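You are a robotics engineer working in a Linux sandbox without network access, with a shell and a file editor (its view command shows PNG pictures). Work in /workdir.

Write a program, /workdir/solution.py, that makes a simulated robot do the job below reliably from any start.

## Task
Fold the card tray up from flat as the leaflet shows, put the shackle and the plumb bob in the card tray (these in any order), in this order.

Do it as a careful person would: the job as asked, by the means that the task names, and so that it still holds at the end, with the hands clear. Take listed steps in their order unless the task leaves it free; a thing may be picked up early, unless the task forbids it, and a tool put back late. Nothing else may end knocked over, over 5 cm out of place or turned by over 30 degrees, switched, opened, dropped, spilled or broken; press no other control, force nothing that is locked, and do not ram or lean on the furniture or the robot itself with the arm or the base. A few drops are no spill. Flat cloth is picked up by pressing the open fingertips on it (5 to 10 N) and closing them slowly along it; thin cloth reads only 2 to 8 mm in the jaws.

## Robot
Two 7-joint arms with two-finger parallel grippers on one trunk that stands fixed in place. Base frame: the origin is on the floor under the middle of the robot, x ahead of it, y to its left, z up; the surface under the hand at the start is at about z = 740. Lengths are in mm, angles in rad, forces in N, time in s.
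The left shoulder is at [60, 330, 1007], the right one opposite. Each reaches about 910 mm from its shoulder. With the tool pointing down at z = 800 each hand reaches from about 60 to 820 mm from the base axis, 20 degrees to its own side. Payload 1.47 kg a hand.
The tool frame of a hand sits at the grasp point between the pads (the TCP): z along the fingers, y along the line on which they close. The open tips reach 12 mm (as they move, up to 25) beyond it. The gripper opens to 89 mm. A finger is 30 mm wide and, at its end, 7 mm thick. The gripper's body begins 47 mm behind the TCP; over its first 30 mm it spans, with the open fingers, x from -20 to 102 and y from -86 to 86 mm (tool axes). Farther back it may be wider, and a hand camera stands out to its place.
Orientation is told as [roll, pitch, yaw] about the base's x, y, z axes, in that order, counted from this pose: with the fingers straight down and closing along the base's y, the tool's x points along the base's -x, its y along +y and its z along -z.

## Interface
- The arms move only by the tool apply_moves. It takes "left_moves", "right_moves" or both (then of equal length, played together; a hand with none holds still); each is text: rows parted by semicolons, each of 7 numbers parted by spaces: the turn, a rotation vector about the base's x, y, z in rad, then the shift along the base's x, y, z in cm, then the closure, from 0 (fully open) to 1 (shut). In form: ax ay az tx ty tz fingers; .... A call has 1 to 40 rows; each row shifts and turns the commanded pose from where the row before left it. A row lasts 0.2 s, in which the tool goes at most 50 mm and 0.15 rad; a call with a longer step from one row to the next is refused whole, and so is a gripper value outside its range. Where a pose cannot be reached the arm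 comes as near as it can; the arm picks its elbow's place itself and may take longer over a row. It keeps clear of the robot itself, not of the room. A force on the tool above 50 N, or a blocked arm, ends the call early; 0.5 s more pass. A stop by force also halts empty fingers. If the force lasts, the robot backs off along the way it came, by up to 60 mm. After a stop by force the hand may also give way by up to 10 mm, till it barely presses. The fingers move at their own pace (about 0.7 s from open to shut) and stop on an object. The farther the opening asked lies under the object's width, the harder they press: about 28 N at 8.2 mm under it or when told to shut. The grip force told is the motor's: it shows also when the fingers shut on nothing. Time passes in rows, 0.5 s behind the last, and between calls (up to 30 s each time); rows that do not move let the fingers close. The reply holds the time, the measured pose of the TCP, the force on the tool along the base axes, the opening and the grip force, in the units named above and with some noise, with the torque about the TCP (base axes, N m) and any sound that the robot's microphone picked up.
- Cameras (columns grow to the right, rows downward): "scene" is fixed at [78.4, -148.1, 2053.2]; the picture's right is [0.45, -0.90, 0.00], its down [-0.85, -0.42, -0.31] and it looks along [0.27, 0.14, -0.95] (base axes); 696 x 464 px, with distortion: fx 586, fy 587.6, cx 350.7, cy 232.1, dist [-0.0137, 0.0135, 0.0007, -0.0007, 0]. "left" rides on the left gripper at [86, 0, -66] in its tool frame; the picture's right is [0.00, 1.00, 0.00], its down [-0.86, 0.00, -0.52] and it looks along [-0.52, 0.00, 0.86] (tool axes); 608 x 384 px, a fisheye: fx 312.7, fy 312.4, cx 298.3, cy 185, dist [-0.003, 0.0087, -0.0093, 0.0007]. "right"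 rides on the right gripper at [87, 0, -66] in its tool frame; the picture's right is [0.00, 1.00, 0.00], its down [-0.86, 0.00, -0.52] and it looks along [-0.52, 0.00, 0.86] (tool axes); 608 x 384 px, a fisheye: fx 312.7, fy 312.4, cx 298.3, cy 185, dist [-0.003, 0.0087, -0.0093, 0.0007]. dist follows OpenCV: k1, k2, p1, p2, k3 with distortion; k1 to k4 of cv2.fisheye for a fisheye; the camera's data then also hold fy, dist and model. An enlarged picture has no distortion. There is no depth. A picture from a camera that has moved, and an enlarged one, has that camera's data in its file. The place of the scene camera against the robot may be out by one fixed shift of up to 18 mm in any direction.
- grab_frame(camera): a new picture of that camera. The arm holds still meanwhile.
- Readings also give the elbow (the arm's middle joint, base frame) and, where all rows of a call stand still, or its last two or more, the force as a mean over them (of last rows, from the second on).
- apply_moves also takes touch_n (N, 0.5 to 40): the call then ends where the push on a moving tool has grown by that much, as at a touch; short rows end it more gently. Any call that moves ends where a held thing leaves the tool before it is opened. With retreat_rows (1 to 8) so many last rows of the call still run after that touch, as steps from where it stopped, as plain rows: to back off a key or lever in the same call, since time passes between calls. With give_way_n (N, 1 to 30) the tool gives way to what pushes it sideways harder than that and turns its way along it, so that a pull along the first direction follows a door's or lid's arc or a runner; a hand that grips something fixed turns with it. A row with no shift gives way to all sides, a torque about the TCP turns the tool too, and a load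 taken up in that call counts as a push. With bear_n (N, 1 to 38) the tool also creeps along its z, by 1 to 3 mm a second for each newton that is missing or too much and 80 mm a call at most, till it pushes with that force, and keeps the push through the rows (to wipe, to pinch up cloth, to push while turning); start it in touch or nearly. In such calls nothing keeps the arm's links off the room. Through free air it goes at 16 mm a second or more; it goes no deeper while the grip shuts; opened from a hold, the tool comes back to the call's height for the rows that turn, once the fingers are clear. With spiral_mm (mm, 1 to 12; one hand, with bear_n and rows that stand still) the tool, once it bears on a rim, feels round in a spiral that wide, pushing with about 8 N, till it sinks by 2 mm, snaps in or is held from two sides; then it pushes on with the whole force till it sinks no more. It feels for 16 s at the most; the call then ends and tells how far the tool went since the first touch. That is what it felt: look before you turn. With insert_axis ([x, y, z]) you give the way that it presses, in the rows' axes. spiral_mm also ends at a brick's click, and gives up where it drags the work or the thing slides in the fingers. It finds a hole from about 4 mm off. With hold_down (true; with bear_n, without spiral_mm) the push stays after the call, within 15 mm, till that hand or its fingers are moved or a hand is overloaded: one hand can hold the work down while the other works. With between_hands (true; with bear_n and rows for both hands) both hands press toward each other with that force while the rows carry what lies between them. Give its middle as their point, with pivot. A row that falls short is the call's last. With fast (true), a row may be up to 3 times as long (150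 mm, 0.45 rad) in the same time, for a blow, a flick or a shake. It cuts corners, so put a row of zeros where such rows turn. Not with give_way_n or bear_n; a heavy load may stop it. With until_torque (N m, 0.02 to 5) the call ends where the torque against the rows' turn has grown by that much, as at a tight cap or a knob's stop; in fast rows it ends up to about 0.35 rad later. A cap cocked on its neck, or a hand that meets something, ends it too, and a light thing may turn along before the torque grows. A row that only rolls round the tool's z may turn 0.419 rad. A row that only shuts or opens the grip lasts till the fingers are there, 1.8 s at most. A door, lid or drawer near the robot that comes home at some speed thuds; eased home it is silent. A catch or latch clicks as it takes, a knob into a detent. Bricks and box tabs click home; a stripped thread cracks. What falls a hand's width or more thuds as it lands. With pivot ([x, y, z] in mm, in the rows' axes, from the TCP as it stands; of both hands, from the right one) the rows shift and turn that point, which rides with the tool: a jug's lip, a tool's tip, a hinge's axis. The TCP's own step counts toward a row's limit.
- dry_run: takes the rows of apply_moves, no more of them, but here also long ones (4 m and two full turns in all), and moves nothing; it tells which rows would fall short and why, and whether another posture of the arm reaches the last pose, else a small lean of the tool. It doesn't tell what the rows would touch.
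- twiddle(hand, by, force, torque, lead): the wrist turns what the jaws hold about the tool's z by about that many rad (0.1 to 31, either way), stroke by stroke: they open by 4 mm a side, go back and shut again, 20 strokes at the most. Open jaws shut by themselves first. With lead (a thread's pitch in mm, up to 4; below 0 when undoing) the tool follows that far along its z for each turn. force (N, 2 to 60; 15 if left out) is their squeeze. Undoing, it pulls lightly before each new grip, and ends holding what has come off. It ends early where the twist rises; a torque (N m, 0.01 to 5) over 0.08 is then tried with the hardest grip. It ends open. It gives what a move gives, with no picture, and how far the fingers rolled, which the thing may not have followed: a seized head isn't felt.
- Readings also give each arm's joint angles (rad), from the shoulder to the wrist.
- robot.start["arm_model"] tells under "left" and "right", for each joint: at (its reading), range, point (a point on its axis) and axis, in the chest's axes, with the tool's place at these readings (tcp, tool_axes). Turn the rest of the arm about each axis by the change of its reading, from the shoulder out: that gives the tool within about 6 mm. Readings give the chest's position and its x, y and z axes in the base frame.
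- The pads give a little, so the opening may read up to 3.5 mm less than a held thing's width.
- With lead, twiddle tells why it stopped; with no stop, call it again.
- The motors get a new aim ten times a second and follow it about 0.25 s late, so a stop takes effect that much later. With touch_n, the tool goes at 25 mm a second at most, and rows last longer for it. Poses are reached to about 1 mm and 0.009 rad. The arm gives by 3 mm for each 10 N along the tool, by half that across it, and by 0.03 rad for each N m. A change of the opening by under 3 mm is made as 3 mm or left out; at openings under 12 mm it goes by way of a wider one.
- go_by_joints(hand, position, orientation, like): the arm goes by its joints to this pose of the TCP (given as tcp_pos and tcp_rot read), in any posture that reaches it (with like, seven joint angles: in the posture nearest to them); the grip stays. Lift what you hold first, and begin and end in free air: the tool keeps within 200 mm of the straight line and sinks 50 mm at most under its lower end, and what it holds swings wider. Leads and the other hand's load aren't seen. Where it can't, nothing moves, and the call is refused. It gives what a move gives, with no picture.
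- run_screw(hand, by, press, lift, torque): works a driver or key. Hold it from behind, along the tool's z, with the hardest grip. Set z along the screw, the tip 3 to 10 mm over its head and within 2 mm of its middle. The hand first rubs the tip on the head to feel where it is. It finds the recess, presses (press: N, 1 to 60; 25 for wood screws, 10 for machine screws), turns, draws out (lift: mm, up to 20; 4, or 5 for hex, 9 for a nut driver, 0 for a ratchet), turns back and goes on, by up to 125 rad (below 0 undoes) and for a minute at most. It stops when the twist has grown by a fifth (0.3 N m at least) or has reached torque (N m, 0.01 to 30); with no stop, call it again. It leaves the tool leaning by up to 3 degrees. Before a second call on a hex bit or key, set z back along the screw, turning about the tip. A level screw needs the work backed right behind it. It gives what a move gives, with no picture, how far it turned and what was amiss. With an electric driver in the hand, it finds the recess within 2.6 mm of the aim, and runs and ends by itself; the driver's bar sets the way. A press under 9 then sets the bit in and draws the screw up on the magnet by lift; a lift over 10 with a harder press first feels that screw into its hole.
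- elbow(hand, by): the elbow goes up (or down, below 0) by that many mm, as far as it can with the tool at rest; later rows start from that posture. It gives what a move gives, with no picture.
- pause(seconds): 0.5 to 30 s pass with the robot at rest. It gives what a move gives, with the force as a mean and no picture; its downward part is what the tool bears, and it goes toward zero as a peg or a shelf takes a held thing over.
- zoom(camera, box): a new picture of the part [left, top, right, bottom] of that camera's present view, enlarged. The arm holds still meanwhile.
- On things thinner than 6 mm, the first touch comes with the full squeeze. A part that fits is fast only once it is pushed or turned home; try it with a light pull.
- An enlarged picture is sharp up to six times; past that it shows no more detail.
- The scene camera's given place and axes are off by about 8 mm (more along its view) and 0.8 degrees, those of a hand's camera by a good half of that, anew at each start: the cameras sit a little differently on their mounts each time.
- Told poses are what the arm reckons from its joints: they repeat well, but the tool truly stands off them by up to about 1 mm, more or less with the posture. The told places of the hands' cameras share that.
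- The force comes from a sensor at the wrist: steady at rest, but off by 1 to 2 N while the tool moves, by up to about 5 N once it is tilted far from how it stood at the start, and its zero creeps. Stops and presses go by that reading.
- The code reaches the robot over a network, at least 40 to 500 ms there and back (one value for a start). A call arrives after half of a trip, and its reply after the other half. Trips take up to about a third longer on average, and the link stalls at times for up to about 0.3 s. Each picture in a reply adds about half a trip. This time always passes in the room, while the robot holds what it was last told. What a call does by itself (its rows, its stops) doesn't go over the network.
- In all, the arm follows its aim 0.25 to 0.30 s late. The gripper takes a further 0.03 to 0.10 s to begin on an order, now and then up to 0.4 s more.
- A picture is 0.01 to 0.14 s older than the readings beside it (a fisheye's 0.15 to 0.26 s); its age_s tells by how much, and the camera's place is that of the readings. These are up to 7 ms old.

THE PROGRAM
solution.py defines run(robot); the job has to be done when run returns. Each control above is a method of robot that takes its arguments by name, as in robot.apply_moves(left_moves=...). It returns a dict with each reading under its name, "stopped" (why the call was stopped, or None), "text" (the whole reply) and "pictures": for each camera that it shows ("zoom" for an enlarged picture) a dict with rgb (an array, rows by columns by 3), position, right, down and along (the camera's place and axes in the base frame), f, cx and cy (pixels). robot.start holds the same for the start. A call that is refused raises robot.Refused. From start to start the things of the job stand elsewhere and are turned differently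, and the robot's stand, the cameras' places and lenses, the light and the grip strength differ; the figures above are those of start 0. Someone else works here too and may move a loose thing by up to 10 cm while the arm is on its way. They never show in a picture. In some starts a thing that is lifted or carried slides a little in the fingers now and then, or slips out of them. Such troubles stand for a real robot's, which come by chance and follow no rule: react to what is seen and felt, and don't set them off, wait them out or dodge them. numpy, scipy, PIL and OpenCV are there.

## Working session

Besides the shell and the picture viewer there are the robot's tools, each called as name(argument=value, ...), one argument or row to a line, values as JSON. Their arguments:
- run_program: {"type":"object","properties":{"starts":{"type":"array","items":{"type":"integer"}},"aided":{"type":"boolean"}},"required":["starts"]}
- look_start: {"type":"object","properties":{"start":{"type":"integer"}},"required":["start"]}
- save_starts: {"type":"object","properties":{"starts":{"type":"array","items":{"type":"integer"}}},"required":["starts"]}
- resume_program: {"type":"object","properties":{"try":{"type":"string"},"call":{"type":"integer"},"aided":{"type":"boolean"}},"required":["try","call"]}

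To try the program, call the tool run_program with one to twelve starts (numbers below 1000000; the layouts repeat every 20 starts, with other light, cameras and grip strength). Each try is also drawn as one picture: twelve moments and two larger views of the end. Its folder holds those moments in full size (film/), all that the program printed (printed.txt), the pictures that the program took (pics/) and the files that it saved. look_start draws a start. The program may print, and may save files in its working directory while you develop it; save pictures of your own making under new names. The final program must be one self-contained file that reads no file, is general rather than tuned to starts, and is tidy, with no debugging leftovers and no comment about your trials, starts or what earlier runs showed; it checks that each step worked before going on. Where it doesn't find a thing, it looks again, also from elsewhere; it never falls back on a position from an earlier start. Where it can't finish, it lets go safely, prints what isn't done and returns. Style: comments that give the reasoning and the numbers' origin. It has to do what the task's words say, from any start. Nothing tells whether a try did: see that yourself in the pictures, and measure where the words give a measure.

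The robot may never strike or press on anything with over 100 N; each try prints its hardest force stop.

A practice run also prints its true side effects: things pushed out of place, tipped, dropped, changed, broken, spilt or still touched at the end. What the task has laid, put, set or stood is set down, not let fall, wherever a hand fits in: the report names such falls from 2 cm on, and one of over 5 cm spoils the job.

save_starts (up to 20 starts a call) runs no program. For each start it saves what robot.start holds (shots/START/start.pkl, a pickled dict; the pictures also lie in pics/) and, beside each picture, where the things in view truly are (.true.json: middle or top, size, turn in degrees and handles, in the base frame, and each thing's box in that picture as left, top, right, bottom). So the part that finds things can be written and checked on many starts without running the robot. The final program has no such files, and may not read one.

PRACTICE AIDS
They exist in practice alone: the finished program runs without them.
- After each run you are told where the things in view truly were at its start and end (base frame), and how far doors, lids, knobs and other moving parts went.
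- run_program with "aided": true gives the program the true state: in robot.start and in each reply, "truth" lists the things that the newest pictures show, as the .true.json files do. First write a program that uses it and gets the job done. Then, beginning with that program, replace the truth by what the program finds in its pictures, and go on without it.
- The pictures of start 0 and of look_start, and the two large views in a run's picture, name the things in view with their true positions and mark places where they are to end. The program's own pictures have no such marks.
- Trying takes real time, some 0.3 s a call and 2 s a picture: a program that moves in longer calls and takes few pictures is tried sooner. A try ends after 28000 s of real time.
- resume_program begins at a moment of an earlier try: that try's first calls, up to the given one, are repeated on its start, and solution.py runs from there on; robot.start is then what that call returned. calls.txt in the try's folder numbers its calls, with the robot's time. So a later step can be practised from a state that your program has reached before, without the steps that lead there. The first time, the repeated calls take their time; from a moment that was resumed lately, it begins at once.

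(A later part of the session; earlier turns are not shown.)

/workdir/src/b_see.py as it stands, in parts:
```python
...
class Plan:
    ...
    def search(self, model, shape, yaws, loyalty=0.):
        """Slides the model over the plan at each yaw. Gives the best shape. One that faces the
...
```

run_program(
  starts=[148,149,150,153,154,155],
)

```text
start 148: the program ran to its end; ended at 796 s after 425 calls; force stops 1, the hardest at 50 N; side effects: none; picture: runs/056_start148/film.png
truly, at the start (base frame, mm): card tray middle [447.0, 186.0, 741.0], turned 109.0 degrees; shackle middle [417.0, -259.0, 759.0], turned 132.0 degrees; card tray inside top [444.0, 185.0, 743.0], turned 109.0 degrees; plumb bob middle [498.0, -186.0, 761.0], turned -148.0 degrees; goods board middle [457.0, -222.0, 744.0], turned 132.0 degrees; card tray left inner wall middle [503.0, 29.0, 741.0], turned to -0.0 degrees (shut 90.0, open 0.0); card tray left back ear middle [409.0, 57.0, 741.0], turned to 0.0 degrees (shut 90.0, open 0.0); card tray left wall top middle [494.0, 54.0, 741.0], turned to -0.0 degrees (shut 90.0, open 0.0); card tray left outer wall middle [485.0, 80.0, 741.0], turned to 0.0 degrees (shut 90.0, open 0.0); card tray back wall middle [371.0, 159.0, 741.0], turned to -0.0 degrees (shut 90.0, open 0.0); card tray right outer wall middle [410.0, 292.0, 741.0], turned to 0.0 degrees (shut 90.0, open 0.0); card tray front wall middle [523.0, 213.0, 741.0], turned to -0.0 degrees (shut 90.0, open 0.0); card tray right back ear middle [336.0, 263.0, 741.0], turned to -0.0 degrees (shut 90.0, open 0.0); card tray right wall top middle [401.0, 318.0, 741.0], turned to -0.0 degrees (shut 90.0, open 0.0); card tray right front ear middle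 [486.0, 316.0, 741.0], turned to -0.0 degrees (shut 90.0, open 0.0); card tray left front ear middle [558.0, 109.0, 741.0], turned to -0.0 degrees (shut 90.0, open 0.0)
truly, at the end (base frame, mm): card tray middle [441.0, 149.0, 741.0], turned -86.0 degrees; shackle middle [443.0, 176.0, 752.0], turned 94.0 degrees; card tray inside top [445.0, 149.0, 743.0], turned -86.0 degrees; plumb bob middle [448.0, 113.0, 755.0], turned -176.0 degrees; card tray right wall top middle [446.0, 64.0, 789.0], turned to 92.4 degrees (shut 90.0, open 0.0); card tray right back ear middle [479.0, 66.0, 764.0], turned to 89.5 degrees (shut 90.0, open 0.0); card tray right outer wall middle [447.0, 60.0, 766.0], turned to 89.4 degrees (shut 90.0, open 0.0); card tray right inner wall middle [446.0, 67.0, 766.0], turned to 86.7 degrees (shut 90.0, open 0.0); card tray right front ear middle [414.0, 62.0, 764.0], turned to 89.5 degrees (shut 90.0, open 0.0); card tray back wall middle [498.0, 152.0, 766.0], turned to 89.4 degrees (shut 90.0, open 0.0); card tray front wall middle [384.0, 145.0, 766.0], turned to 89.4 degrees (shut 90.0, open 0.0); card tray left wall top middle [435.0, 234.0, 789.0], turned to 90.7 degrees (shut 90.0, open 0.0); card tray left inner wall middle [436.0, 230.0, 766.0], turned to 88.4 degrees (shut 90.0, open 0.0); card tray left back ear middle [468.0, 236.0, 764.0], turned to 89.5 degrees (shut 90.0, open 0.0); card tray left outer wall middle [435.0, 237.0, 766.0], turned to 89.4 degrees (shut 90.0, open 0.0); card tray left front ear middle [403.0, 232.0, 764.0], turned to 89.5 degrees (shut 90.0, open 0.0)
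truly, parts that move: card tray left inner wall turns from 90 (shut) to 0 (open) degrees: -0 at the start, -0 to 110 on the way, 88.4 at the end; card tray left back ear turns from 90 (shut) to 0 (open) degrees: 0 at the start, -77.6 to 159.7 on the way, 89.5 at the end; card tray left wall top turns from 90 (shut) to 0 (open) degrees: -0 at the start, -0 to 98.3 on the way, 90.7 at the end; card tray left outer wall turns from 90 (shut) to 0 (open) degrees: 0 at the start, -0.1 to 91.4 on the way, 89.4 at the end; card tray back wall turns from 90 (shut) to 0 (open) degrees: -0 at the start, -0 to 160.1 on the way, 89.4 at the end; card tray right outer wall turns from 90 (shut) to 0 (open) degrees: 0 at the start, -0.1 to 90.8 on the way, 89.4 at the end; card tray front wall turns from 90 (shut) to 0 (open) degrees: -0 at the start, -0 to 159.8 on the way, 89.4 at the end; card tray right back ear turns from 90 (shut) to 0 (open) degrees: -0 at the start, -77.6 to 156.3 on the way, 89.5 at the end
Broken off: stopped in row 18 (right hand): the force on the tool passed its limit at 50 N (the readings are from after the stop); the commanded pose is now the measured one

start 149: the program ran to its end; ended at 881 s after 453 calls; force stops 1, the hardest at 50 N; side effects: none; picture: runs/056_start149/film.png
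truly, at the start (base frame, mm): card tray middle [429.0, 146.0, 741.0], turned -65.0 degrees; shackle middle [445.0, -250.0, 759.0], turned 172.0 degrees; card tray inside top [433.0, 148.0, 743.0], turned -65.0 degrees; plumb bob middle [460.0, -142.0, 761.0], turned -108.0 degrees; goods board middle [453.0, -196.0, 744.0], turned 172.0 degrees; card tray back wall middle [502.0, 180.0, 741.0], turned to -0.0 degrees (shut 90.0, open 0.0); card tray front wall middle [356.0, 112.0, 741.0], turned to -0.0 degrees (shut 90.0, open 0.0); card tray left outer wall middle [382.0, 248.0, 741.0], turned to 0.0 degrees (shut 90.0, open 0.0); card tray left back ear middle [455.0, 279.0, 741.0], turned to 0.0 degrees (shut 90.0, open 0.0); card tray right inner wall middle [499.0, -5.0, 741.0], turned to -0.0 degrees (shut 90.0, open 0.0); card tray left wall top middle [371.0, 273.0, 741.0], turned to -0.0 degrees (shut 90.0, open 0.0); card tray right outer wall middle [476.0, 44.0, 741.0], turned to 0.0 degrees (shut 90.0, open 0.0); card tray left front ear middle [311.0, 212.0, 741.0], turned to -0.0 degrees (shut 90.0, open 0.0); card tray right front ear middle [403.0, 14.0, 741.0], turned to -0.0 degrees (shut 90.0, open 0.0); card tray right wall top middle [488.0, 19.0, 741.0], turned to -0.0 degrees (shut 90.0, open 0.0); card tray right back ear middle [547.0, 80.0, 741.0], turned to -0.0 degrees (shut 90.0, open 0.0)
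truly, at the end (base frame, mm): card tray middle [447.0, 173.0, 741.0], turned 94.0 degrees; shackle middle [449.0, 200.0, 752.0], turned 93.0 degrees; card tray inside top [443.0, 172.0, 743.0], turned 94.0 degrees; plumb bob middle [455.0, 136.0, 755.0], turned -176.0 degrees; card tray left wall top middle [453.0, 88.0, 789.0], turned to 92.4 degrees (shut 90.0, open 0.0); card tray left front ear middle [485.0, 90.0, 764.0], turned to 89.5 degrees (shut 90.0, open 0.0); card tray left outer wall middle [453.0, 84.0, 766.0], turned to 89.4 degrees (shut 90.0, open 0.0); card tray left inner wall middle [452.0, 91.0, 766.0], turned to 86.8 degrees (shut 90.0, open 0.0); card tray left back ear middle [421.0, 86.0, 764.0], turned to 89.5 degrees (shut 90.0, open 0.0); card tray front wall middle [504.0, 176.0, 766.0], turned to 89.4 degrees (shut 90.0, open 0.0); card tray back wall middle [391.0, 169.0, 766.0], turned to 89.4 degrees (shut 90.0, open 0.0); card tray right wall top middle [442.0, 258.0, 789.0], turned to 90.8 degrees (shut 90.0, open 0.0); card tray right inner wall middle [442.0, 254.0, 766.0], turned to 88.4 degrees (shut 90.0, open 0.0); card tray right front ear middle [474.0, 260.0, 764.0], turned to 89.5 degrees (shut 90.0, open 0.0); card tray right outer wall middle [441.0, 261.0, 766.0], turned to 89.4 degrees (shut 90.0, open 0.0); card tray right back ear middle [410.0, 256.0, 764.0], turned to 89.5 degrees (shut 90.0, open 0.0)
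truly, parts that move: card tray back wall turns from 90 (shut) to 0 (open) degrees: -0 at the start, -0 to 160 on the way, 89.4 at the end; card tray front wall turns from 90 (shut) to 0 (open) degrees: -0 at the start, -0 to 160 on the way, 89.4 at the end; card tray left outer wall turns from 90 (shut) to 0 (open) degrees: 0 at the start, -0.1 to 90.9 on the way, 89.4 at the end; card tray left back ear turns from 90 (shut) to 0 (open) degrees: 0 at the start, -76.4 to 160.4 on the way, 89.5 at the end; card tray right inner wall turns from 90 (shut) to 0 (open) degrees: -0 at the start, -0 to 109.5 on the way, 88.4 at the end; card tray left wall top turns from 90 (shut) to 0 (open) degrees: -0 at the start, -0 to 99.3 on the way, 92.4 at the end; card tray right outer wall turns from 90 (shut) to 0 (open) degrees: 0 at the start, -0.1 to 90.8 on the way, 89.4 at the end; card tray left front ear turns from 90 (shut) to 0 (open) degrees: -0 at the start, -77 to 154 on the way, 89.5 at the end
Broken off: stopped in row 20 (left hand): the force on the tool passed its limit at 50 N (the readings are from after the stop); the commanded pose is now the measured one

start 150: the program ran to its end; ended at 885 s after 429 calls; force stops 0; side effects: none; picture: runs/056_start150/film.png
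truly, at the start (base frame, mm): card tray middle [529.0, 156.0, 741.0], turned 93.0 degrees; shackle middle [453.0, -224.0, 759.0], turned -125.0 degrees; card tray inside top [525.0, 156.0, 743.0], turned 93.0 degrees; plumb bob middle [364.0, -161.0, 761.0], turned -45.0 degrees; card tray back wall middle [448.0, 152.0, 741.0], turned to -0.0 degrees (shut 90.0, open 0.0); card tray right back ear middle [444.0, 261.0, 741.0], turned to -0.0 degrees (shut 90.0, open 0.0); goods board middle [409.0, -193.0, 744.0], turned -125.0 degrees; card tray right outer wall middle [523.0, 269.0, 741.0], turned to 0.0 degrees (shut 90.0, open 0.0); card tray right wall top middle [521.0, 296.0, 741.0], turned to -0.0 degrees (shut 90.0, open 0.0); card tray left back ear middle [456.0, 43.0, 741.0], turned to 0.0 degrees (shut 90.0, open 0.0); card tray left inner wall middle [538.0, -10.0, 741.0], turned to -0.0 degrees (shut 90.0, open 0.0); card tray right inner wall middle [520.0, 323.0, 741.0], turned to -0.0 degrees (shut 90.0, open 0.0); card tray left outer wall middle [535.0, 44.0, 741.0], turned to 0.0 degrees (shut 90.0, open 0.0); card tray front wall middle [610.0, 161.0, 741.0], turned to -0.0 degrees (shut 90.0, open 0.0); card tray left wall top middle [536.0, 17.0, 741.0], turned to -0.0 degrees (shut 90.0, open 0.0); card tray right front ear middle [602.0, 270.0, 741.0], turned to -0.0 degrees (shut 90.0, open 0.0)
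truly, at the end (base frame, mm): card tray middle [442.0, 149.0, 741.0], turned -86.0 degrees; shackle middle [444.0, 125.0, 752.0], turned -86.0 degrees; card tray inside top [446.0, 150.0, 743.0], turned -86.0 degrees; plumb bob middle [443.0, 188.0, 755.0], turned -175.0 degrees; card tray right wall top middle [448.0, 64.0, 789.0], turned to 92.4 degrees (shut 90.0, open 0.0); card tray right back ear middle [480.0, 67.0, 764.0], turned to 89.5 degrees (shut 90.0, open 0.0); card tray right outer wall middle [448.0, 61.0, 766.0], turned to 89.4 degrees (shut 90.0, open 0.0); card tray right inner wall middle [448.0, 68.0, 766.0], turned to 86.7 degrees (shut 90.0, open 0.0); card tray right front ear middle [416.0, 62.0, 764.0], turned to 89.5 degrees (shut 90.0, open 0.0); card tray back wall middle [499.0, 153.0, 766.0], turned to 89.4 degrees (shut 90.0, open 0.0); card tray front wall middle [386.0, 145.0, 766.0], turned to 89.4 degrees (shut 90.0, open 0.0); card tray left wall top middle [436.0, 234.0, 789.0], turned to 90.8 degrees (shut 90.0, open 0.0); card tray left inner wall middle [437.0, 231.0, 766.0], turned to 88.4 degrees (shut 90.0, open 0.0); card tray left back ear middle [468.0, 237.0, 764.0], turned to 89.5 degrees (shut 90.0, open 0.0); card tray left outer wall middle [436.0, 238.0, 766.0], turned to 89.4 degrees (shut 90.0, open 0.0); card tray left front ear middle [404.0, 232.0, 764.0], turned to 89.5 degrees (shut 90.0, open 0.0)
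truly, parts that move: card tray back wall turns from 90 (shut) to 0 (open) degrees: -0 at the start, -0 to 160 on the way, 89.4 at the end; card tray right back ear turns from 90 (shut) to 0 (open) degrees: -0 at the start, -77.3 to 158.3 on the way, 89.5 at the end; card tray right outer wall turns from 90 (shut) to 0 (open) degrees: 0 at the start, -0.1 to 91.1 on the way, 89.4 at the end; card tray right wall top turns from 90 (shut) to 0 (open) degrees: -0 at the start, -0 to 98.7 on the way, 92.4 at the end; card tray left back ear turns from 90 (shut) to 0 (open) degrees: 0 at the start, -77.3 to 157.2 on the way, 89.5 at the end; card tray left inner wall turns from 90 (shut) to 0 (open) degrees: -0 at the start, -0 to 109.4 on the way, 88.4 at the end; card tray right inner wall turns from 90 (shut) to 0 (open) degrees: -0 at the start, -0 to 100.9 on the way, 86.7 at the end; card tray left outer wall turns from 90 (shut) to 0 (open) degrees: 0 at the start, -0.1 to 91.4 on the way, 89.4 at the end

start 153: the program ran to its end; ended at 922 s after 424 calls; force stops 0; side effects: none; picture: runs/056_start153/film.png
truly, at the start (base frame, mm): card tray middle [466.0, 168.0, 741.0], turned -73.0 degrees; shackle middle [449.0, -262.0, 759.0], turned -164.0 degrees; card tray inside top [470.0, 169.0, 743.0], turned -73.0 degrees; plumb bob middle [418.0, -158.0, 761.0], turned -84.0 degrees; goods board middle [433.0, -211.0, 744.0], turned -164.0 degrees; card tray front wall middle [389.0, 145.0, 741.0], turned to -0.0 degrees (shut 90.0, open 0.0); card tray left front ear middle [359.0, 250.0, 741.0], turned to -0.0 degrees (shut 90.0, open 0.0); card tray left outer wall middle [434.0, 276.0, 741.0], turned to 0.0 degrees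 (shut 90.0, open 0.0); card tray left wall top middle [426.0, 302.0, 741.0], turned to -0.0 degrees (shut 90.0, open 0.0); card tray left inner wall middle [418.0, 328.0, 741.0], turned to -0.0 degrees (shut 90.0, open 0.0); card tray back wall middle [543.0, 192.0, 741.0], turned to -0.0 degrees (shut 90.0, open 0.0); card tray left back ear middle [510.0, 296.0, 741.0], turned to 0.0 degrees (shut 90.0, open 0.0); card tray right front ear middle [422.0, 40.0, 741.0], turned to -0.0 degrees (shut 90.0, open 0.0); card tray right outer wall middle [499.0, 60.0, 741.0], turned to 0.0 degrees (shut 90.0, open 0.0); card tray right wall top middle [507.0, 34.0, 741.0], turned to -0.0 degrees (shut 90.0, open 0.0); card tray right back ear middle [574.0, 86.0, 741.0], turned to -0.0 degrees (shut 90.0, open 0.0)
truly, at the end (base frame, mm): card tray middle [441.0, 148.0, 741.0], turned 94.0 degrees; shackle middle [442.0, 175.0, 752.0], turned 94.0 degrees; card tray inside top [437.0, 148.0, 743.0], turned 94.0 degrees; plumb bob middle [448.0, 111.0, 755.0], turned -176.0 degrees; card tray left wall top middle [447.0, 63.0, 789.0], turned to 92.4 degrees (shut 90.0, open 0.0); card tray left front ear middle [479.0, 66.0, 764.0], turned to 89.5 degrees (shut 90.0, open 0.0); card tray left outer wall middle [447.0, 60.0, 766.0], turned to 89.4 degrees (shut 90.0, open 0.0); card tray left inner wall middle [446.0, 67.0, 766.0], turned to 86.8 degrees (shut 90.0, open 0.0); card tray left back ear middle [414.0, 61.0, 764.0], turned to 89.5 degrees (shut 90.0, open 0.0); card tray front wall middle [497.0, 152.0, 766.0], turned to 89.4 degrees (shut 90.0, open 0.0); card tray back wall middle [384.0, 145.0, 766.0], turned to 89.4 degrees (shut 90.0, open 0.0); card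 tray right wall top middle [435.0, 234.0, 789.0], turned to 90.6 degrees (shut 90.0, open 0.0); card tray right inner wall middle [435.0, 230.0, 766.0], turned to 88.6 degrees (shut 90.0, open 0.0); card tray right front ear middle [467.0, 236.0, 764.0], turned to 89.5 degrees (shut 90.0, open 0.0); card tray right outer wall middle [435.0, 237.0, 766.0], turned to 89.4 degrees (shut 90.0, open 0.0); card tray right back ear middle [403.0, 231.0, 764.0], turned to 89.5 degrees (shut 90.0, open 0.0)
truly, parts that move: card tray front wall turns from 90 (shut) to 0 (open) degrees: -0 at the start, -0 to 159.9 on the way, 89.4 at the end; card tray left front ear turns from 90 (shut) to 0 (open) degrees: -0 at the start, -76.2 to 158.1 on the way, 89.5 at the end; card tray left outer wall turns from 90 (shut) to 0 (open) degrees: 0 at the start, -0.1 to 91.3 on the way, 89.4 at the end; card tray left wall top turns from 90 (shut) to 0 (open) degrees: -0 at the start, -0 to 98.3 on the way, 92.4 at the end; card tray left inner wall turns from 90 (shut) to 0 (open) degrees: -0 at the start, -0 to 110.1 on the way, 86.8 at the end; card tray back wall turns from 90 (shut) to 0 (open) degrees: -0 at the start, -0 to 159.9 on the way, 89.4 at the end; card tray left back ear turns from 90 (shut) to 0 (open) degrees: 0 at the start, -76.1 to 156.8 on the way, 89.5 at the end; card tray right front ear turns from 90 (shut) to 0 (open) degrees: -0 at the start, -76.2 to 158.8 on the way, 89.5 at the end

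start 154: the program ran to its end; ended at 820 s after 436 calls; force stops 0; side effects: none; picture: runs/056_start154/film.png
truly, at the start (base frame, mm): card tray middle [424.0, 98.0, 741.0], turned -119.0 degrees; shackle middle [462.0, -148.0, 759.0], turned -47.0 degrees; card tray inside top [427.0, 96.0, 743.0], turned -119.0 degrees; plumb bob middle [383.0, -223.0, 761.0], turned 33.0 degrees; goods board middle [423.0, -185.0, 744.0], turned -47.0 degrees; card tray left outer wall middle [478.0, 196.0, 741.0], turned to 0.0 degrees (shut 90.0, open 0.0); card tray left front ear middle [408.0, 232.0, 741.0], turned to -0.0 degrees (shut 90.0, open 0.0); card tray left wall top middle [492.0, 220.0, 741.0], turned to -0.0 degrees (shut 90.0, open 0.0); card tray front wall middle [353.0, 137.0, 741.0], turned to -0.0 degrees (shut 90.0, open 0.0); card tray left inner wall middle [505.0, 244.0, 741.0], turned to -0.0 degrees (shut 90.0, open 0.0); card tray left back ear middle [546.0, 155.0, 741.0], turned to 0.0 degrees (shut 90.0, open 0.0); card tray back wall middle [494.0, 59.0, 741.0], turned to -0.0 degrees (shut 90.0, open 0.0); card tray right back ear middle [440.0, -36.0, 741.0], turned to -0.0 degrees (shut 90.0, open 0.0); card tray right front ear middle [301.0, 41.0, 741.0], turned to -0.0 degrees (shut 90.0, open 0.0); card tray right outer wall middle [369.0, 0.0, 741.0], turned to 0.0 degrees (shut 90.0, open 0.0); card tray right inner wall middle [342.0, -48.0, 741.0], turned to -0.0 degrees (shut 90.0, open 0.0)
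truly, at the end (base frame, mm): card tray middle [397.0, 171.0, 741.0], turned 94.0 degrees; shackle middle [398.0, 147.0, 752.0], turned -85.0 degrees; card tray inside top [393.0, 171.0, 743.0], turned 94.0 degrees; plumb bob middle [395.0, 210.0, 755.0], turned 5.0 degrees; card tray left wall top middle [403.0, 86.0, 789.0], turned to 92.4 degrees (shut 90.0, open 0.0); card tray left outer wall middle [403.0, 83.0, 766.0], turned to 89.4 degrees (shut 90.0, open 0.0); card tray left front ear middle [435.0, 89.0, 764.0], turned to 89.5 degrees (shut 90.0, open 0.0); card tray left inner wall middle [403.0, 90.0, 766.0], turned to 86.7 degrees (shut 90.0, open 0.0); card tray left back ear middle [371.0, 84.0, 764.0], turned to 89.5 degrees (shut 90.0, open 0.0); card tray front wall middle [453.0, 175.0, 766.0], turned to 89.4 degrees (shut 90.0, open 0.0); card tray back wall middle [340.0, 167.0, 766.0], turned to 89.4 degrees (shut 90.0, open 0.0); card tray right wall top middle [391.0, 256.0, 789.0], turned to 90.9 degrees (shut 90.0, open 0.0); card tray right inner wall middle [391.0, 252.0, 766.0], turned to 88.2 degrees (shut 90.0, open 0.0); card tray right front ear middle [423.0, 258.0, 764.0], turned to 89.5 degrees (shut 90.0, open 0.0); card tray right outer wall middle [390.0, 259.0, 766.0], turned to 89.4 degrees (shut 90.0, open 0.0); card tray right back ear middle [358.0, 254.0, 764.0], turned to 89.5 degrees (shut 90.0, open 0.0)
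truly, parts that move: card tray left outer wall turns from 90 (shut) to 0 (open) degrees: 0 at the start, -0.1 to 91.1 on the way, 89.4 at the end; card tray left front ear turns from 90 (shut) to 0 (open) degrees: -0 at the start, -76.1 to 154.8 on the way, 89.5 at the end; card tray left wall top turns from 90 (shut) to 0 (open) degrees: -0 at the start, -0 to 98.8 on the way, 92.4 at the end; card tray front wall turns from 90 (shut) to 0 (open) degrees: -0 at the start, -0 to 159.9 on the way, 89.4 at the end; card tray left inner wall turns from 90 (shut) to 0 (open) degrees: -0 at the start, -0 to 109.2 on the way, 86.7 at the end; card tray left back ear turns from 90 (shut) to 0 (open) degrees: 0 at the start, -77 to 158.6 on the way, 89.5 at the end; card tray back wall turns from 90 (shut) to 0 (open) degrees: -0 at the start, -0 to 160 on the way, 89.4 at the end; card tray right back ear turns from 90 (shut) to 0 (open) degrees: -0 at the start, -77 to 156 on the way, 89.5 at the end

start 155: the program ran to its end; ended at 931 s after 424 calls; force stops 0; side effects: none; picture: runs/056_start155/film.png
truly, at the start (base frame, mm): card tray middle [419.0, 111.0, 741.0], turned 74.0 degrees; shackle middle [475.0, -142.0, 759.0], turned -2.0 degrees; card tray inside top [415.0, 112.0, 743.0], turned 74.0 degrees; plumb bob middle [472.0, -251.0, 761.0], turned 78.0 degrees; goods board middle [474.0, -196.0, 744.0], turned -2.0 degrees; card tray right outer wall middle [450.0, 219.0, 741.0], turned to 0.0 degrees (shut 90.0, open 0.0); card tray right wall top middle [457.0, 245.0, 741.0], turned to -0.0 degrees (shut 90.0, open 0.0); card tray front wall middle [496.0, 89.0, 741.0], turned to -0.0 degrees (shut 90.0, open 0.0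); card tray right front ear middle [525.0, 194.0, 741.0], turned to -0.0 degrees (shut 90.0, open 0.0); card tray back wall middle [341.0, 133.0, 741.0], turned to -0.0 degrees (shut 90.0, open 0.0); card tray right back ear middle [373.0, 238.0, 741.0], turned to -0.0 degrees (shut 90.0, open 0.0); card tray right inner wall middle [465.0, 271.0, 741.0], turned to -0.0 degrees (shut 90.0, open 0.0); card tray left inner wall middle [372.0, -49.0, 741.0], turned to -0.0 degrees (shut 90.0, open 0.0); card tray left wall top middle [380.0, -24.0, 741.0], turned to -0.0 degrees (shut 90.0, open 0.0); card tray left outer wall middle [387.0, 3.0, 741.0], turned to 0.0 degrees (shut 90.0, open 0.0); card tray left front ear middle [464.0, -16.0, 741.0], turned to -0.0 degrees (shut 90.0, open 0.0)
truly, at the end (base frame, mm): card tray middle [408.0, 162.0, 741.0], turned -86.0 degrees; shackle middle [409.0, 136.0, 752.0], turned -85.0 degrees; card tray inside top [412.0, 162.0, 743.0], turned -86.0 degrees; plumb bob middle [406.0, 199.0, 755.0], turned 4.0 degrees; card tray right wall top middle [413.0, 77.0, 789.0], turned to 92.4 degrees (shut 90.0, open 0.0); card tray right back ear middle [445.0, 79.0, 764.0], turned to 89.5 degrees (shut 90.0, open 0.0); card tray right outer wall middle [413.0, 73.0, 766.0], turned to 89.4 degrees (shut 90.0, open 0.0); card tray right inner wall middle [413.0, 81.0, 766.0], turned to 86.7 degrees (shut 90.0, open 0.0); card tray right front ear middle [381.0, 75.0, 764.0], turned to 89.5 degrees (shut 90.0, open 0.0); card tray back wall middle [464.0, 166.0, 766.0], turned to 89.4 degrees (shut 90.0, open 0.0); card tray front wall middle [351.0, 158.0, 766.0], turned to 89.4 degrees (shut 90.0, open 0.0); card tray left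 wall top middle [402.0, 247.0, 789.0], turned to 91.0 degrees (shut 90.0, open 0.0); card tray left inner wall middle [402.0, 243.0, 766.0], turned to 88.2 degrees (shut 90.0, open 0.0); card tray left back ear middle [434.0, 249.0, 764.0], turned to 89.5 degrees (shut 90.0, open 0.0); card tray left outer wall middle [402.0, 250.0, 766.0], turned to 89.4 degrees (shut 90.0, open 0.0); card tray left front ear middle [370.0, 245.0, 764.0], turned to 89.5 degrees (shut 90.0, open 0.0)
truly, parts that move: card tray right outer wall turns from 90 (shut) to 0 (open) degrees: 0 at the start, -0.1 to 91.1 on the way, 89.4 at the end; card tray right wall top turns from 90 (shut) to 0 (open) degrees: -0 at the start, -0 to 98.3 on the way, 92.4 at the end; card tray front wall turns from 90 (shut) to 0 (open) degrees: -0 at the start, -0 to 159.7 on the way, 89.4 at the end; card tray right front ear turns from 90 (shut) to 0 (open) degrees: -0 at the start, -75.9 to 155.4 on the way, 89.5 at the end; card tray back wall turns from 90 (shut) to 0 (open) degrees: -0 at the start, -0 to 160.1 on the way, 89.4 at the end; card tray right back ear turns from 90 (shut) to 0 (open) degrees: -0 at the start, -76.7 to 157 on the way, 89.5 at the end; card tray right inner wall turns from 90 (shut) to 0 (open) degrees: -0 at the start, -0 to 109.4 on the way, 86.7 at the end; card tray left inner wall turns from 90 (shut) to 0 (open) degrees: -0 at the start, -0 to 109.6 on the way, 88.2 at the end
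```

```bash
cd /workdir; cat dev/spy.py; cat dev/edges.py; cat dev/lg.py; for r in 055_start142 056_start148 056_start149 052_start123; do echo == $r; grep -n "passed its limit" runs/$r/log.txt | cut -c1-300; done
```

```text
import pickle, time
np.set_printoptions(precision=1,suppress=True,linewidth=200)
class Spy:
    """logs calls, keeps truth"""
    def __init__(s,r):
        s.r=r; s.start=r.start; s.Refused=r.Refused; s.T={}; s.n=0; s.last=r.start; s.note(r.start,'start'); s.J={h:[] for h in HANDS}
    def note(s,rep,name):
        open('log.txt','a').write('=== %d %s\n'%(s.n,name)+rep.get('text','')+'\n')
        for t in rep.get('truth') or []:
            o=s.T.get(t['name'])
            if o and t['name'] in('shackle','plumb bob','leaflet','goods board','card tray') and np.linalg.norm(np.subtract(o['centre'],t['centre']))>8: open('moves.txt','a').write('%d %s %s %.0f -> %s %.0f\n'%(s.n,t['name'],o['centre'],o['yaw'],t['centre'],t['yaw']))
            s.T[t['name']]=t
        if 'left_tcp_pos' in rep: s.last=rep
        if rep.get('pictures') and name!='start':
            for k,p in rep['pictures'].items(): pickle.dump(dict(pic=p,truth=rep.get('truth'),read={k:v for k,v in s.last.items() if k not in('pictures','truth','text')}),open('pic_%03d.pkl'%s.n,'wb'))
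        return rep
    def __getattr__(s,k):
        def f(**kw):
            s.n+=1; rep=s.note(getattr(s.r,k)(**kw),k)
            if 'left_tcp_pos' in rep:
                for h in HANDS: s.J[h].append(list(rep[h+'_joint angles'])+[rep[h+'_elbow'][1]])
            return rep
        return f
    def state(s,yaw=0.):
        T=s.T; c=T['card tray']; own=c['yaw']
        a,b=[T.get('card tray %s outer wall'%e) for e in('left','right')]
        if a and b:
            d=np.array(b['pivot'])-a['pivot']; o=np.degrees(np.arctan2(d[1],d[0]))
            if abs(wrap(o-own))<1 and np.linalg.norm((np.array(b['pivot'])+a['pivot'])[:2]/2-c['centre'][:2])<1.5: own=own+wrap(o-own)/2
        flip=abs(wrap(own-90-yaw))>90
        E={1:'left' if flip else 'right',-1:'right' if flip else 'left'}; S={1:'back' if flip else 'front',-1:'front' if flip else 'back'}
        g=lambda n:T['card tray '+n]['now'] if 'card tray '+n in T else 0.
        v=np.zeros(15); v[:3]=*c['centre'][:2],wrap(own-90+180*flip-yaw)+yaw
        for k,i in WALLS.items(): v[i]=g(S[k]+' wall')
        for (k,e),i in EARS.items(): v[i]=g(E[e]+' '+S[k]+' ear')
        for e,i in FLAPS.items(): v[i]=g(E[e]+' outer wall'),g(E[e]+' wall top'),g(E[e]+' inner wall')
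        return v
    def flags(s):
        J={h:np.array(s.J[h] or [[0,0,0,2,0,1,0,0]]) for h in HANDS}; s.J={h:[] for h in HANDS}
        return ' '.join(['J4<%.1f'%J['left'][:,3].max()]*int(J['left'][:,3].max()>2.9)+['elb%.0f'%J['right'][:,7].min()]*int(J['right'][:,7].min()<-335))
    def table(s):
        T=s.T; b=T['goods board']; l=T.get('leaflet')
        lf=Frame(*(np.array(l['centre'][:2])+spin((96.5,0),l['yaw']-90)),l['yaw']+90,740) if l else Frame(800,0,0,740)
        return lf,Frame(*b['centre'][:2],b['yaw'],740)
def note(*a): open('notes.txt','a').write(' '.join(map(str,a))+'\n')
I=lambda v:','.join('%.0f'%x for x in v)
def _wrap(cls,name,after):
    f=getattr(cls,name)
    def g(self,*a,**k):
        t=time.process_time(); r=f(self,*a,**k); after(self,r,time.process_time()-t,*a,**k); return r
    setattr(cls,name,g)
SPY=[None]
def _looked(j,r,t,**k):
    S=SPY[0]; m=j.shape; o='%d look @%s W%s E%s F%s'%(S.n,I(m[:3]),I(m[3:5]),I(m[5:7]),I(m[9:12]))
    if 'card tray' in S.T:
        tr=S.state(m[2]); o+=' | err %s W%s E%s F%s'%((m-tr)[:3],I(tr[3:5]),I(tr[5:7]),I(tr[9:12]))
    note(o,S.flags())
def _surveyed(j,r,t):
    S=SPY[0]; T=j.table; o='survey edge %.0f lf %s board %s mount %s card %s'%(T.edge,I([*T.leaflet.xy,T.leaflet.yaw]),I([*T.board.xy,T.board.yaw]),j.eyes.mount,I(j.eyes.card*100))
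    if S.T:
        lf,bo=S.table(); o+=' | err edge %.0f lf %.0f/%.0f board %s/%.0f'%(T.edge-EDGES[np.linalg.norm(EDGES[:,:2]-S.start['right_tcp_pos'][:2],axis=1).argmin(),2],spin(T.leaflet.xy-lf.xy,-lf.yaw)[0],wrap(T.leaflet.yaw-lf.yaw),I(T.board.xy-bo.xy),wrap(T.board.yaw-bo.yaw,180))
    note(o)
def _thing(e,r,t,pic,kind,near,rad,z):
    S=SPY[0]; F,q=r; o='   %d %s r%d z%.0f %s q%.2f'%(S.n,kind.name,rad,z,I([*F.xy,F.yaw]),q)
    if kind.name in S.T:
        tt=S.T[kind.name]; yaw=tt['yaw']+90*(kind is KINDS[0]); o+=' | err %s/%.0f z%.0f'%(I(spin(F.xy-tt['centre'][:2],-yaw)-((0,5),(5,0))[kind is KINDS[1]]),wrap(F.yaw-yaw),tt['centre'][2])
    note(o)
_wrap(Job,'look',_looked); _wrap(Job,'survey',_surveyed); _wrap(Eyes,'find_thing',_thing)
_wrap(Eyes,'find_tray',lambda e,r,t,p,*a,**k: note('   m%d %s q%.2f %.0fs'%(len(p),I(r[0][:3]),r[1],t)) if r[1]<.7 or len(p)==1 else None)
_wrap(Loader,'lower',lambda l,r,t,d,sh=(0,0): note('   lower %.1f shift %s gap %.1f'%(r-d,I(sh),l.arms.gap('right'))))
_wrap(Folder,'slide',lambda f,r,t,*a: note('   slide',a[1],I(a[2][0]),I(a[2][-1])))
_run=run
def run(robot):
    SPY[0]=Spy(robot); _run(SPY[0]); note('end',SPY[0].n,SPY[0].last['t'])
EDGES=np.array([[403.4, -228.3, 290], [443.2, -131.8, 330], [439.1, -304.0, 215], [492.6, -351.4, 405], [467.1, -244.3, 200], [441.8, -137.7, 220], [401.1, -355.9, 205], [543.3, -318.1, 275], [434.2, -159.2, 285], [413.7, -207.5, 230], [441.6, -139.0, 275], [488.3, -66.6, 195], [433.2, -163.4, 150], [439.6, -144.9, 270], [426.5, -179.1, 270], [485.6, -222.6, 285], [524.1, -86.4, 205], [400.5, -232.3, 250], [378.1, -101.4, 300], [434.5, -159.3, 225]])
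import sys,re
run,a,b=sys.argv[1],int(sys.argv[2]),int(sys.argv[3])
for blk in open('runs/%s/log.txt'%run).read().split('=== ')[1:]:
    n=int(blk.split()[0])
    if not a<=n<=b or 'tcp_pos' not in blk: continue
    g=lambda k:(re.search(k+r': (.*)',blk) or [0,''])[1].replace(', ',' ')
    f=lambda h:'%s %s g%s'%(g(h+'_tcp_pos'),'['+' '.join('%.0f'%float(x) for x in (g(h+'_mean force') or g(h+'_force'))[1:-1].split())+']',g(h+'_finger_gap'))
    print(n,'L',f('left'),'R',f('right'),g('heard'),(re.search(r'stopped.{60}',blk) or [''])[0])
== 055_start142
1488:stopped in row 18 (right hand): the force on the tool passed its limit at 50 N (the readings are from after the stop); the commanded pose is now the measured one
7198:stopped in row 19 (left hand): the force on the tool passed its limit at 50 N (the readings are from after the stop); the commanded pose is now the measured one
== 056_start148
1465:stopped in row 18 (right hand): the force on the tool passed its limit at 50 N (the readings are from after the stop); the commanded pose is now the measured one
== 056_start149
6906:stopped in row 20 (left hand): the force on the tool passed its limit at 50 N (the readings are from after the stop); the commanded pose is now the measured one
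== 052_start123
7259:stopped in row 19 (left hand): the force on the tool passed its limit at 50 N (the readings are from after the stop); the commanded pose is now the measured one
8049:stopped in row 20 (left hand): the force on the tool passed its limit at 50 N (the readings are from after the stop); the commanded pose is now the measured one
```

```bash
cd /workdir; for r in 055_start142 056_start148 056_start149; do echo == $r; for n in $(python3 dev/lg.py $r 0 999 | grep "force on the tool pa" | cut -d' ' -f1); do python3 dev/lg.py $r $((n-5)) $((n+3)); echo; grep -E "^ *($((n-1))|$n)[ :.]" runs/$r/calls.txt | cut -c1-1500; done; done; head -c 600 runs/056_start148/calls.txt
```

```text
== 055_start142
76 L [521.7 161.2 767.6] [-0 0 0] g43.5 R [342.3 150.3 766.3] [-1 -2 23] g0.0  
77 L [513.0 160.8 768.9] [8 0 -0] g45.3 R [342.3 150.3 766.3] [-1 -2 23] g0.0  
78 L [513.3 160.9 768.9] [6 0 -0] g44.7 R [342.2 150.3 766.3] [-1 -2 23] g0.0  
79 L [513.9 160.9 768.3] [5 0 0] g44.4 R [342.2 150.3 766.3] [-1 -2 23] g0.0  
80 L [508.3 160.7 811.0] [8 2 1] g45.3 R [342.0 150.3 766.3] [-1 -2 23] g0.0  
81 L [430.9 155.3 919.1] [4 4 8] g44.1 R [340.8 150.0 767.3] [-2 -3 26] g0.0  stopped in row 18 (right hand): the force on the tool passed its li
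82 L [430.5 155.8 918.7] [-1 0 -0] g43.5 R [340.0 148.9 769.8] [0 -0 1] g0.0  
83 L [430.5 155.8 918.7] [-1 0 -0] g43.5 R [339.8 149.5 767.1] [-1 -1 3] g0.0  
84 L [430.4 155.7 918.8] [-1 0 -0] g43.5 R [339.8 149.5 766.6] [-3 -4 9] g0.0  

80 149.9 s apply_moves
81 154.2 s apply_moves
341 L [421.4 205.0 768.5] [-3 1 10] g45.9 R [456.2 55.6 934.2] [0 -0 1] g88.8  
342 L [421.6 204.8 768.2] [-7 0 26] g46.5 R [456.1 55.5 934.2] [0 -0 1] g88.8  
343 L [420.6 205.0 768.4] [-3 -1 23] g45.6 R [456.2 55.5 934.2] [0 -0 1] g88.8  
344 L [420.5 205.0 768.4] [-3 -0 23] g45.6 R [437.3 -20.1 869.9] [0 -0 1] g0.0  
345 L [420.5 205.0 768.4] [-3 -1 23] g45.6 R [437.3 -10.0 799.3] [0 0 1] g0.0  
346 L [421.0 205.1 769.6] [-1 1 0] g43.5 R [433.7 67.0 821.2] [1 0 4] g0.0  stopped in row 19 (left hand): the force on the tool passed its lim
347 L [421.4 205.0 768.7] [-4 -0 11] g44.4 R [433.2 65.9 821.1] [0 -1 4] g0.0  
348 L [420.9 204.9 768.5] [-3 0 15] g44.7 R [433.2 65.8 821.1] [0 -1 4] g0.0  
349 L [420.9 204.9 768.5] [-3 1 15] g44.7 R [432.4 65.4 887.1] [-0 -0 1] g0.0  

345 729.3 s apply_moves
346 733.7 s apply_moves
== 056_start148
75 L [541.8 156.0 767.2] [-0 0 -0] g43.6 R [362.1 140.6 766.6] [0 -0 21] g0.0  
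76 L [541.8 156.0 767.3] [-0 0 -0] g43.6 R [362.1 140.6 766.6] [-0 -1 23] g0.0  
77 L [532.4 156.1 769.1] [8 0 -0] g45.2 R [362.1 140.6 766.6] [-0 -1 23] g0.0  
78 L [532.5 156.1 768.2] [6 -0 -0] g44.8 R [362.1 140.6 766.6] [-0 -1 23] g0.0  
79 L [527.4 156.0 810.8] [10 0 1] g45.6 R [361.5 140.8 766.7] [-1 -1 24] g0.0  
80 L [450.7 148.7 919.0] [5 2 7] g44.0 R [360.7 140.3 768.4] [-2 -2 25] g0.0  stopped in row 18 (right hand): the force on the tool passed its li
81 L [450.4 148.7 918.9] [2 0 2] g44.0 R [360.4 140.2 770.8] [-1 0 1] g0.0  
82 L [450.0 148.5 918.0] [-0 -0 0] g43.6 R [360.7 140.0 767.7] [0 -1 4] g0.0  
83 L [449.9 148.5 918.1] [-0 -0 0] g43.6 R [360.7 140.0 767.3] [-1 -3 9] g0.0  

79 133.6 s apply_moves
80 138.1 s apply_moves
== 056_start149
339 L [443.3 212.2 768.3] [-3 0 21] g43.6 R [473.9 63.0 934.2] [0 -0 0] g88.8  
340 L [443.1 212.0 767.7] [-1 -0 21] g45.2 R [474.0 63.0 934.2] [0 -0 -0] g88.8  
341 L [443.2 211.9 767.5] [-2 -0 24] g46.0 R [473.9 63.0 934.2] [0 -0 -0] g88.8  
342 L [443.2 211.9 767.5] [-2 -0 25] g46.0 R [454.7 -13.5 870.0] [0 -1 -0] g0.0  
343 L [443.2 211.9 767.5] [-2 -0 25] g46.0 R [453.5 -2.1 799.8] [0 0 0] g0.0  
344 L [444.5 212.8 768.9] [-1 2 6] g42.8 R [450.2 73.6 818.8] [-0 -1 2] g0.0  stopped in row 20 (left hand): the force on the tool passed its lim
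345 L [444.7 212.8 768.5] [-2 -0 11] g43.6 R [450.4 72.5 818.2] [0 -1 1] g0.0  
346 L [444.6 212.7 768.4] [-2 1 14] g44.0 R [450.4 72.5 818.2] [0 -1 1] g0.0  
347 L [444.5 212.7 768.4] [-2 1 13] g44.0 R [449.9 73.0 889.1] [-0 -0 0] g0.0  

343 687.5 s apply_moves
344 692.1 s apply_moves
1 1.6 s apply_moves
2 7.0 s go_by_joints
3 8.1 s pause
4 9.9 s apply_moves
5 14.2 s go_by_joints
6 15.3 s pause
7 15.4 s grab_frame
8 16.7 s go_by_joints
9 17.9 s pause
10 18.0 s grab_frame
11 19.8 s go_by_joints
12 21.0 s pause
13 21.1 s grab_frame
14 22.7 s go_by_joints
15 23.9 s pause
16 24.0 s grab_frame
17 25.2 s go_by_joints
18 26.4 s pause
19 26.5 s grab_frame
20 32.4 s go_by_joints
21 33.5 s pause
22 33.6 s grab_frame
23 36.0 s go_by_joints
24 37.2 s pause
25 37.4 s grab_frame
26 39.8 s go_by_joints
27 40.9 s pause
28 41.0 s grab_frame
29 43.4 s go_by_joints
30 44.6 s pause
31 44.7 s g
```

```bash
cd /workdir; grep -rhoE "stopped in row [0-9]+ \([a-z]+ hand\): the force on the tool passed its limit at [0-9]+ N" runs/*/log.txt runs/*/printed.txt | sort | uniq -c | sort -k5n | head -60; sed -n 1460,1490p runs/056_start148/log.txt
```

```text
      2 stopped in row 2 (right hand): the force on the tool passed its limit at 50 N
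      1 stopped in row 3 (left hand): the force on the tool passed its limit at 64 N
      1 stopped in row 3 (right hand): the force on the tool passed its limit at 83 N
      2 stopped in row 3 (left hand): the force on the tool passed its limit at 50 N
      2 stopped in row 4 (left hand): the force on the tool passed its limit at 50 N
      2 stopped in row 6 (left hand): the force on the tool passed its limit at 50 N
      2 stopped in row 7 (right hand): the force on the tool passed its limit at 55 N
      2 stopped in row 8 (right hand): the force on the tool passed its limit at 59 N
      4 stopped in row 8 (right hand): the force on the tool passed its limit at 58 N
      1 stopped in row 9 (right hand): the force on the tool passed its limit at 68 N
      2 stopped in row 9 (right hand): the force on the tool passed its limit at 63 N
      2 stopped in row 15 (left hand): the force on the tool passed its limit at 51 N
      2 stopped in row 18 (left hand): the force on the tool passed its limit at 50 N
      2 stopped in row 18 (left hand): the force on the tool passed its limit at 55 N
      4 stopped in row 18 (right hand): the force on the tool passed its limit at 50 N
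      6 stopped in row 19 (left hand): the force on the tool passed its limit at 50 N
      4 stopped in row 20 (left hand): the force on the tool passed its limit at 50 N
      2 stopped in row 21 (left hand): the force on the tool passed its limit at 50 N
right_elbow: [171.9, -178.0, 1237.2]
left joints allow a turn about the tool's z of: [6.109, -1.047]
chest position: [0.0, 0.0, 1007.1]
chest axes: [[1.0, 0.0, 0.0], [0.0, 1.0, 0.0001], [0.0, -0.0001, 1.0]]
stops so far: 1, the hardest at 50 N
stopped in row 18 (right hand): the force on the tool passed its limit at 50 N (the readings are from after the stop); the commanded pose is now the measured one
=== 81 apply_moves
t: 139.7
left_tcp_pos: [450.4, 148.7, 918.9]
left_tcp_rot: [-0.466, 0.001, -1.464]
left_force: [1.9, 0.1, 1.7]
left_mean force: [1.84, 0.03, 1.84]
left_ft_torque: [0.05, -0.08, -0.01]
left_finger_gap: 44.0
left_grip_force: 0.9
left_joint angles: [0.086, 0.264, 0.269, 1.847, 0.134, 1.461, 1.997]
left_elbow: [183.9, 305.1, 1277.1]
right_tcp_pos: [360.4, 140.2, 770.8]
right_tcp_rot: [0.288, 0.019, -1.462]
right_force: [-1.1, 0.0, 1.3]
right_mean force: [-0.96, 0.17, 1.17]
right_ft_torque: [0.0, -0.05, -0.01]
right_finger_gap: 0.0
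right_grip_force: 22.3
right_joint angles: [0.894, 0.504, 0.152, 2.03, -0.632, 0.501, -0.115]
right_elbow: [170.9, -179.0, 1238.9]
right joints allow a turn about the tool's z of: [4.363, -3.142]
chest position: [0.0, 0.1, 1007.1]
chest axes: [[1.0, 0.0, 0.0], [0.0, 1.0, 0.0], [0.0, 0.0, 1.0]]
stops so far: 1, the hardest at 50 N
=== 82 apply_moves
```

```bash
cd /workdir; cat > dev/pf.py <<'E'
import sys,re,numpy as np
for run in sys.argv[1:]:
    out=[]
    for blk in open('runs/%s/log.txt'%run).read().split('=== ')[1:]:
        n=int(blk.split()[0])
        if 'tcp_pos' not in blk: continue
        g=lambda k:(re.search(k+r': (.*)',blk) or [0,'None'])[1]
        for h in('left','right'):
            f,m=eval(g(h+'_force')),eval(g(h+'_mean force'))
            if f is None: continue
            if max(np.linalg.norm(f),np.linalg.norm(m or 0))>33 or (m and np.linalg.norm(np.subtract(f,m))>5): out.append('%d%s f%.0f m%.0f'%(n,h[0],np.linalg.norm(f),np.linalg.norm(m or 0)))
    print(run,' | '.join(out))
E
python3 dev/pf.py 055_start140 055_start141 055_start142 056_start148 056_start149 056_start150 056_start153 056_start154; cat dev/r1.py
```

```text
055_start140 84r f12 m6 | 114l f15 m8 | 133r f12 m6 | 157l f16 m11 | 177l f16 m10 | 257l f4 m24 | 359l f16 m10 | 372l f2 m24
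055_start141 66r f12 m6 | 96l f14 m8 | 115r f12 m6 | 229l f3 m22 | 343l f4 m23 | 359r f11 m5
055_start142 65r f13 m6 | 81l f0 m9 | 81r f2 m26 | 101l f16 m9 | 120r f11 m5 | 144l f17 m11 | 165l f16 m11 | 237l f3 m23 | 281l f15 m10 | 306l f16 m11 | 341l f16 m11 | 376l f6 m24 | 391r f10 m5
056_start148 65r f12 m6 | 80l f3 m9 | 80r f4 m25 | 100l f14 m8 | 120r f11 m5 | 144l f16 m11 | 280l f16 m10 | 338l f16 m11
056_start149 65r f11 m5 | 95l f14 m8 | 115r f10 m4 | 139l f16 m11 | 222l f4 m22 | 235l f4 m23 | 305l f10 m13 | 361l f16 m11 | 380l f4 m23
056_start150 65r f11 m6 | 95l f16 m8 | 114r f10 m4 | 138l f16 m11 | 158l f16 m11 | 231l f3 m25 | 248r f11 m5 | 339l f15 m10 | 352l f3 m22 | 368r f10 m5
056_start153 65r f13 m7 | 95l f15 m8 | 114r f11 m5 | 137l f17 m11 | 157l f15 m10 | 230l f3 m22 | 273l f15 m10 | 333l f14 m9 | 344l f4 m24 | 351l f4 m23
056_start154 65r f13 m6 | 95l f17 m10 | 114r f10 m4 | 138l f18 m11 | 173l f18 m11 | 198l f18 m11 | 232l f17 m11 | 244l f3 m24 | 257r f10 m5 | 289l f17 m11 | 315l f16 m11 | 359l f11 m23
Linkage.__init__=lambda *a:None
def run(robot):
    S=SPY[0]=Spy(robot); A=Arms(S); F=Folder(A)
    A.aim['right'][3]=wrap(A.aim['right'][3]+180)-180; A.aim['right'][6]=0
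    tray=Frame(473.2,139.6,4,740)
    def finger(y, z, lean): return tray.pose((0, -y, z), END_YAW, (0, -lean), side=(0, 1), back=TIP)
    def rep(tag):
        st=S.state(4); print(tag,st[:3],'E',I(st[5:7]),'F',I(st[9:12]),'f',I(A.force('right')),'L',I(A.force('left')),A.gap('left'),A.reading['left_tcp_pos'])
    wipe = ((120, 40, 24), (100, 44, 24), (92, 52, 24), (88, 57, 24), (84, 57, 22), (81, 55, 18),(79, 52, 14), (77, 50, 10), (76, 47, 6), (76, 45, 4))
    try:
        A.move(right=[finger(*at) for at in wipe[:3]],step=6); rep('a')
        for at in wipe[3:]:
            A.move(right=finger(*at),step=6); rep(at)
    except Failed as e: print(e)
    rep('end')
```

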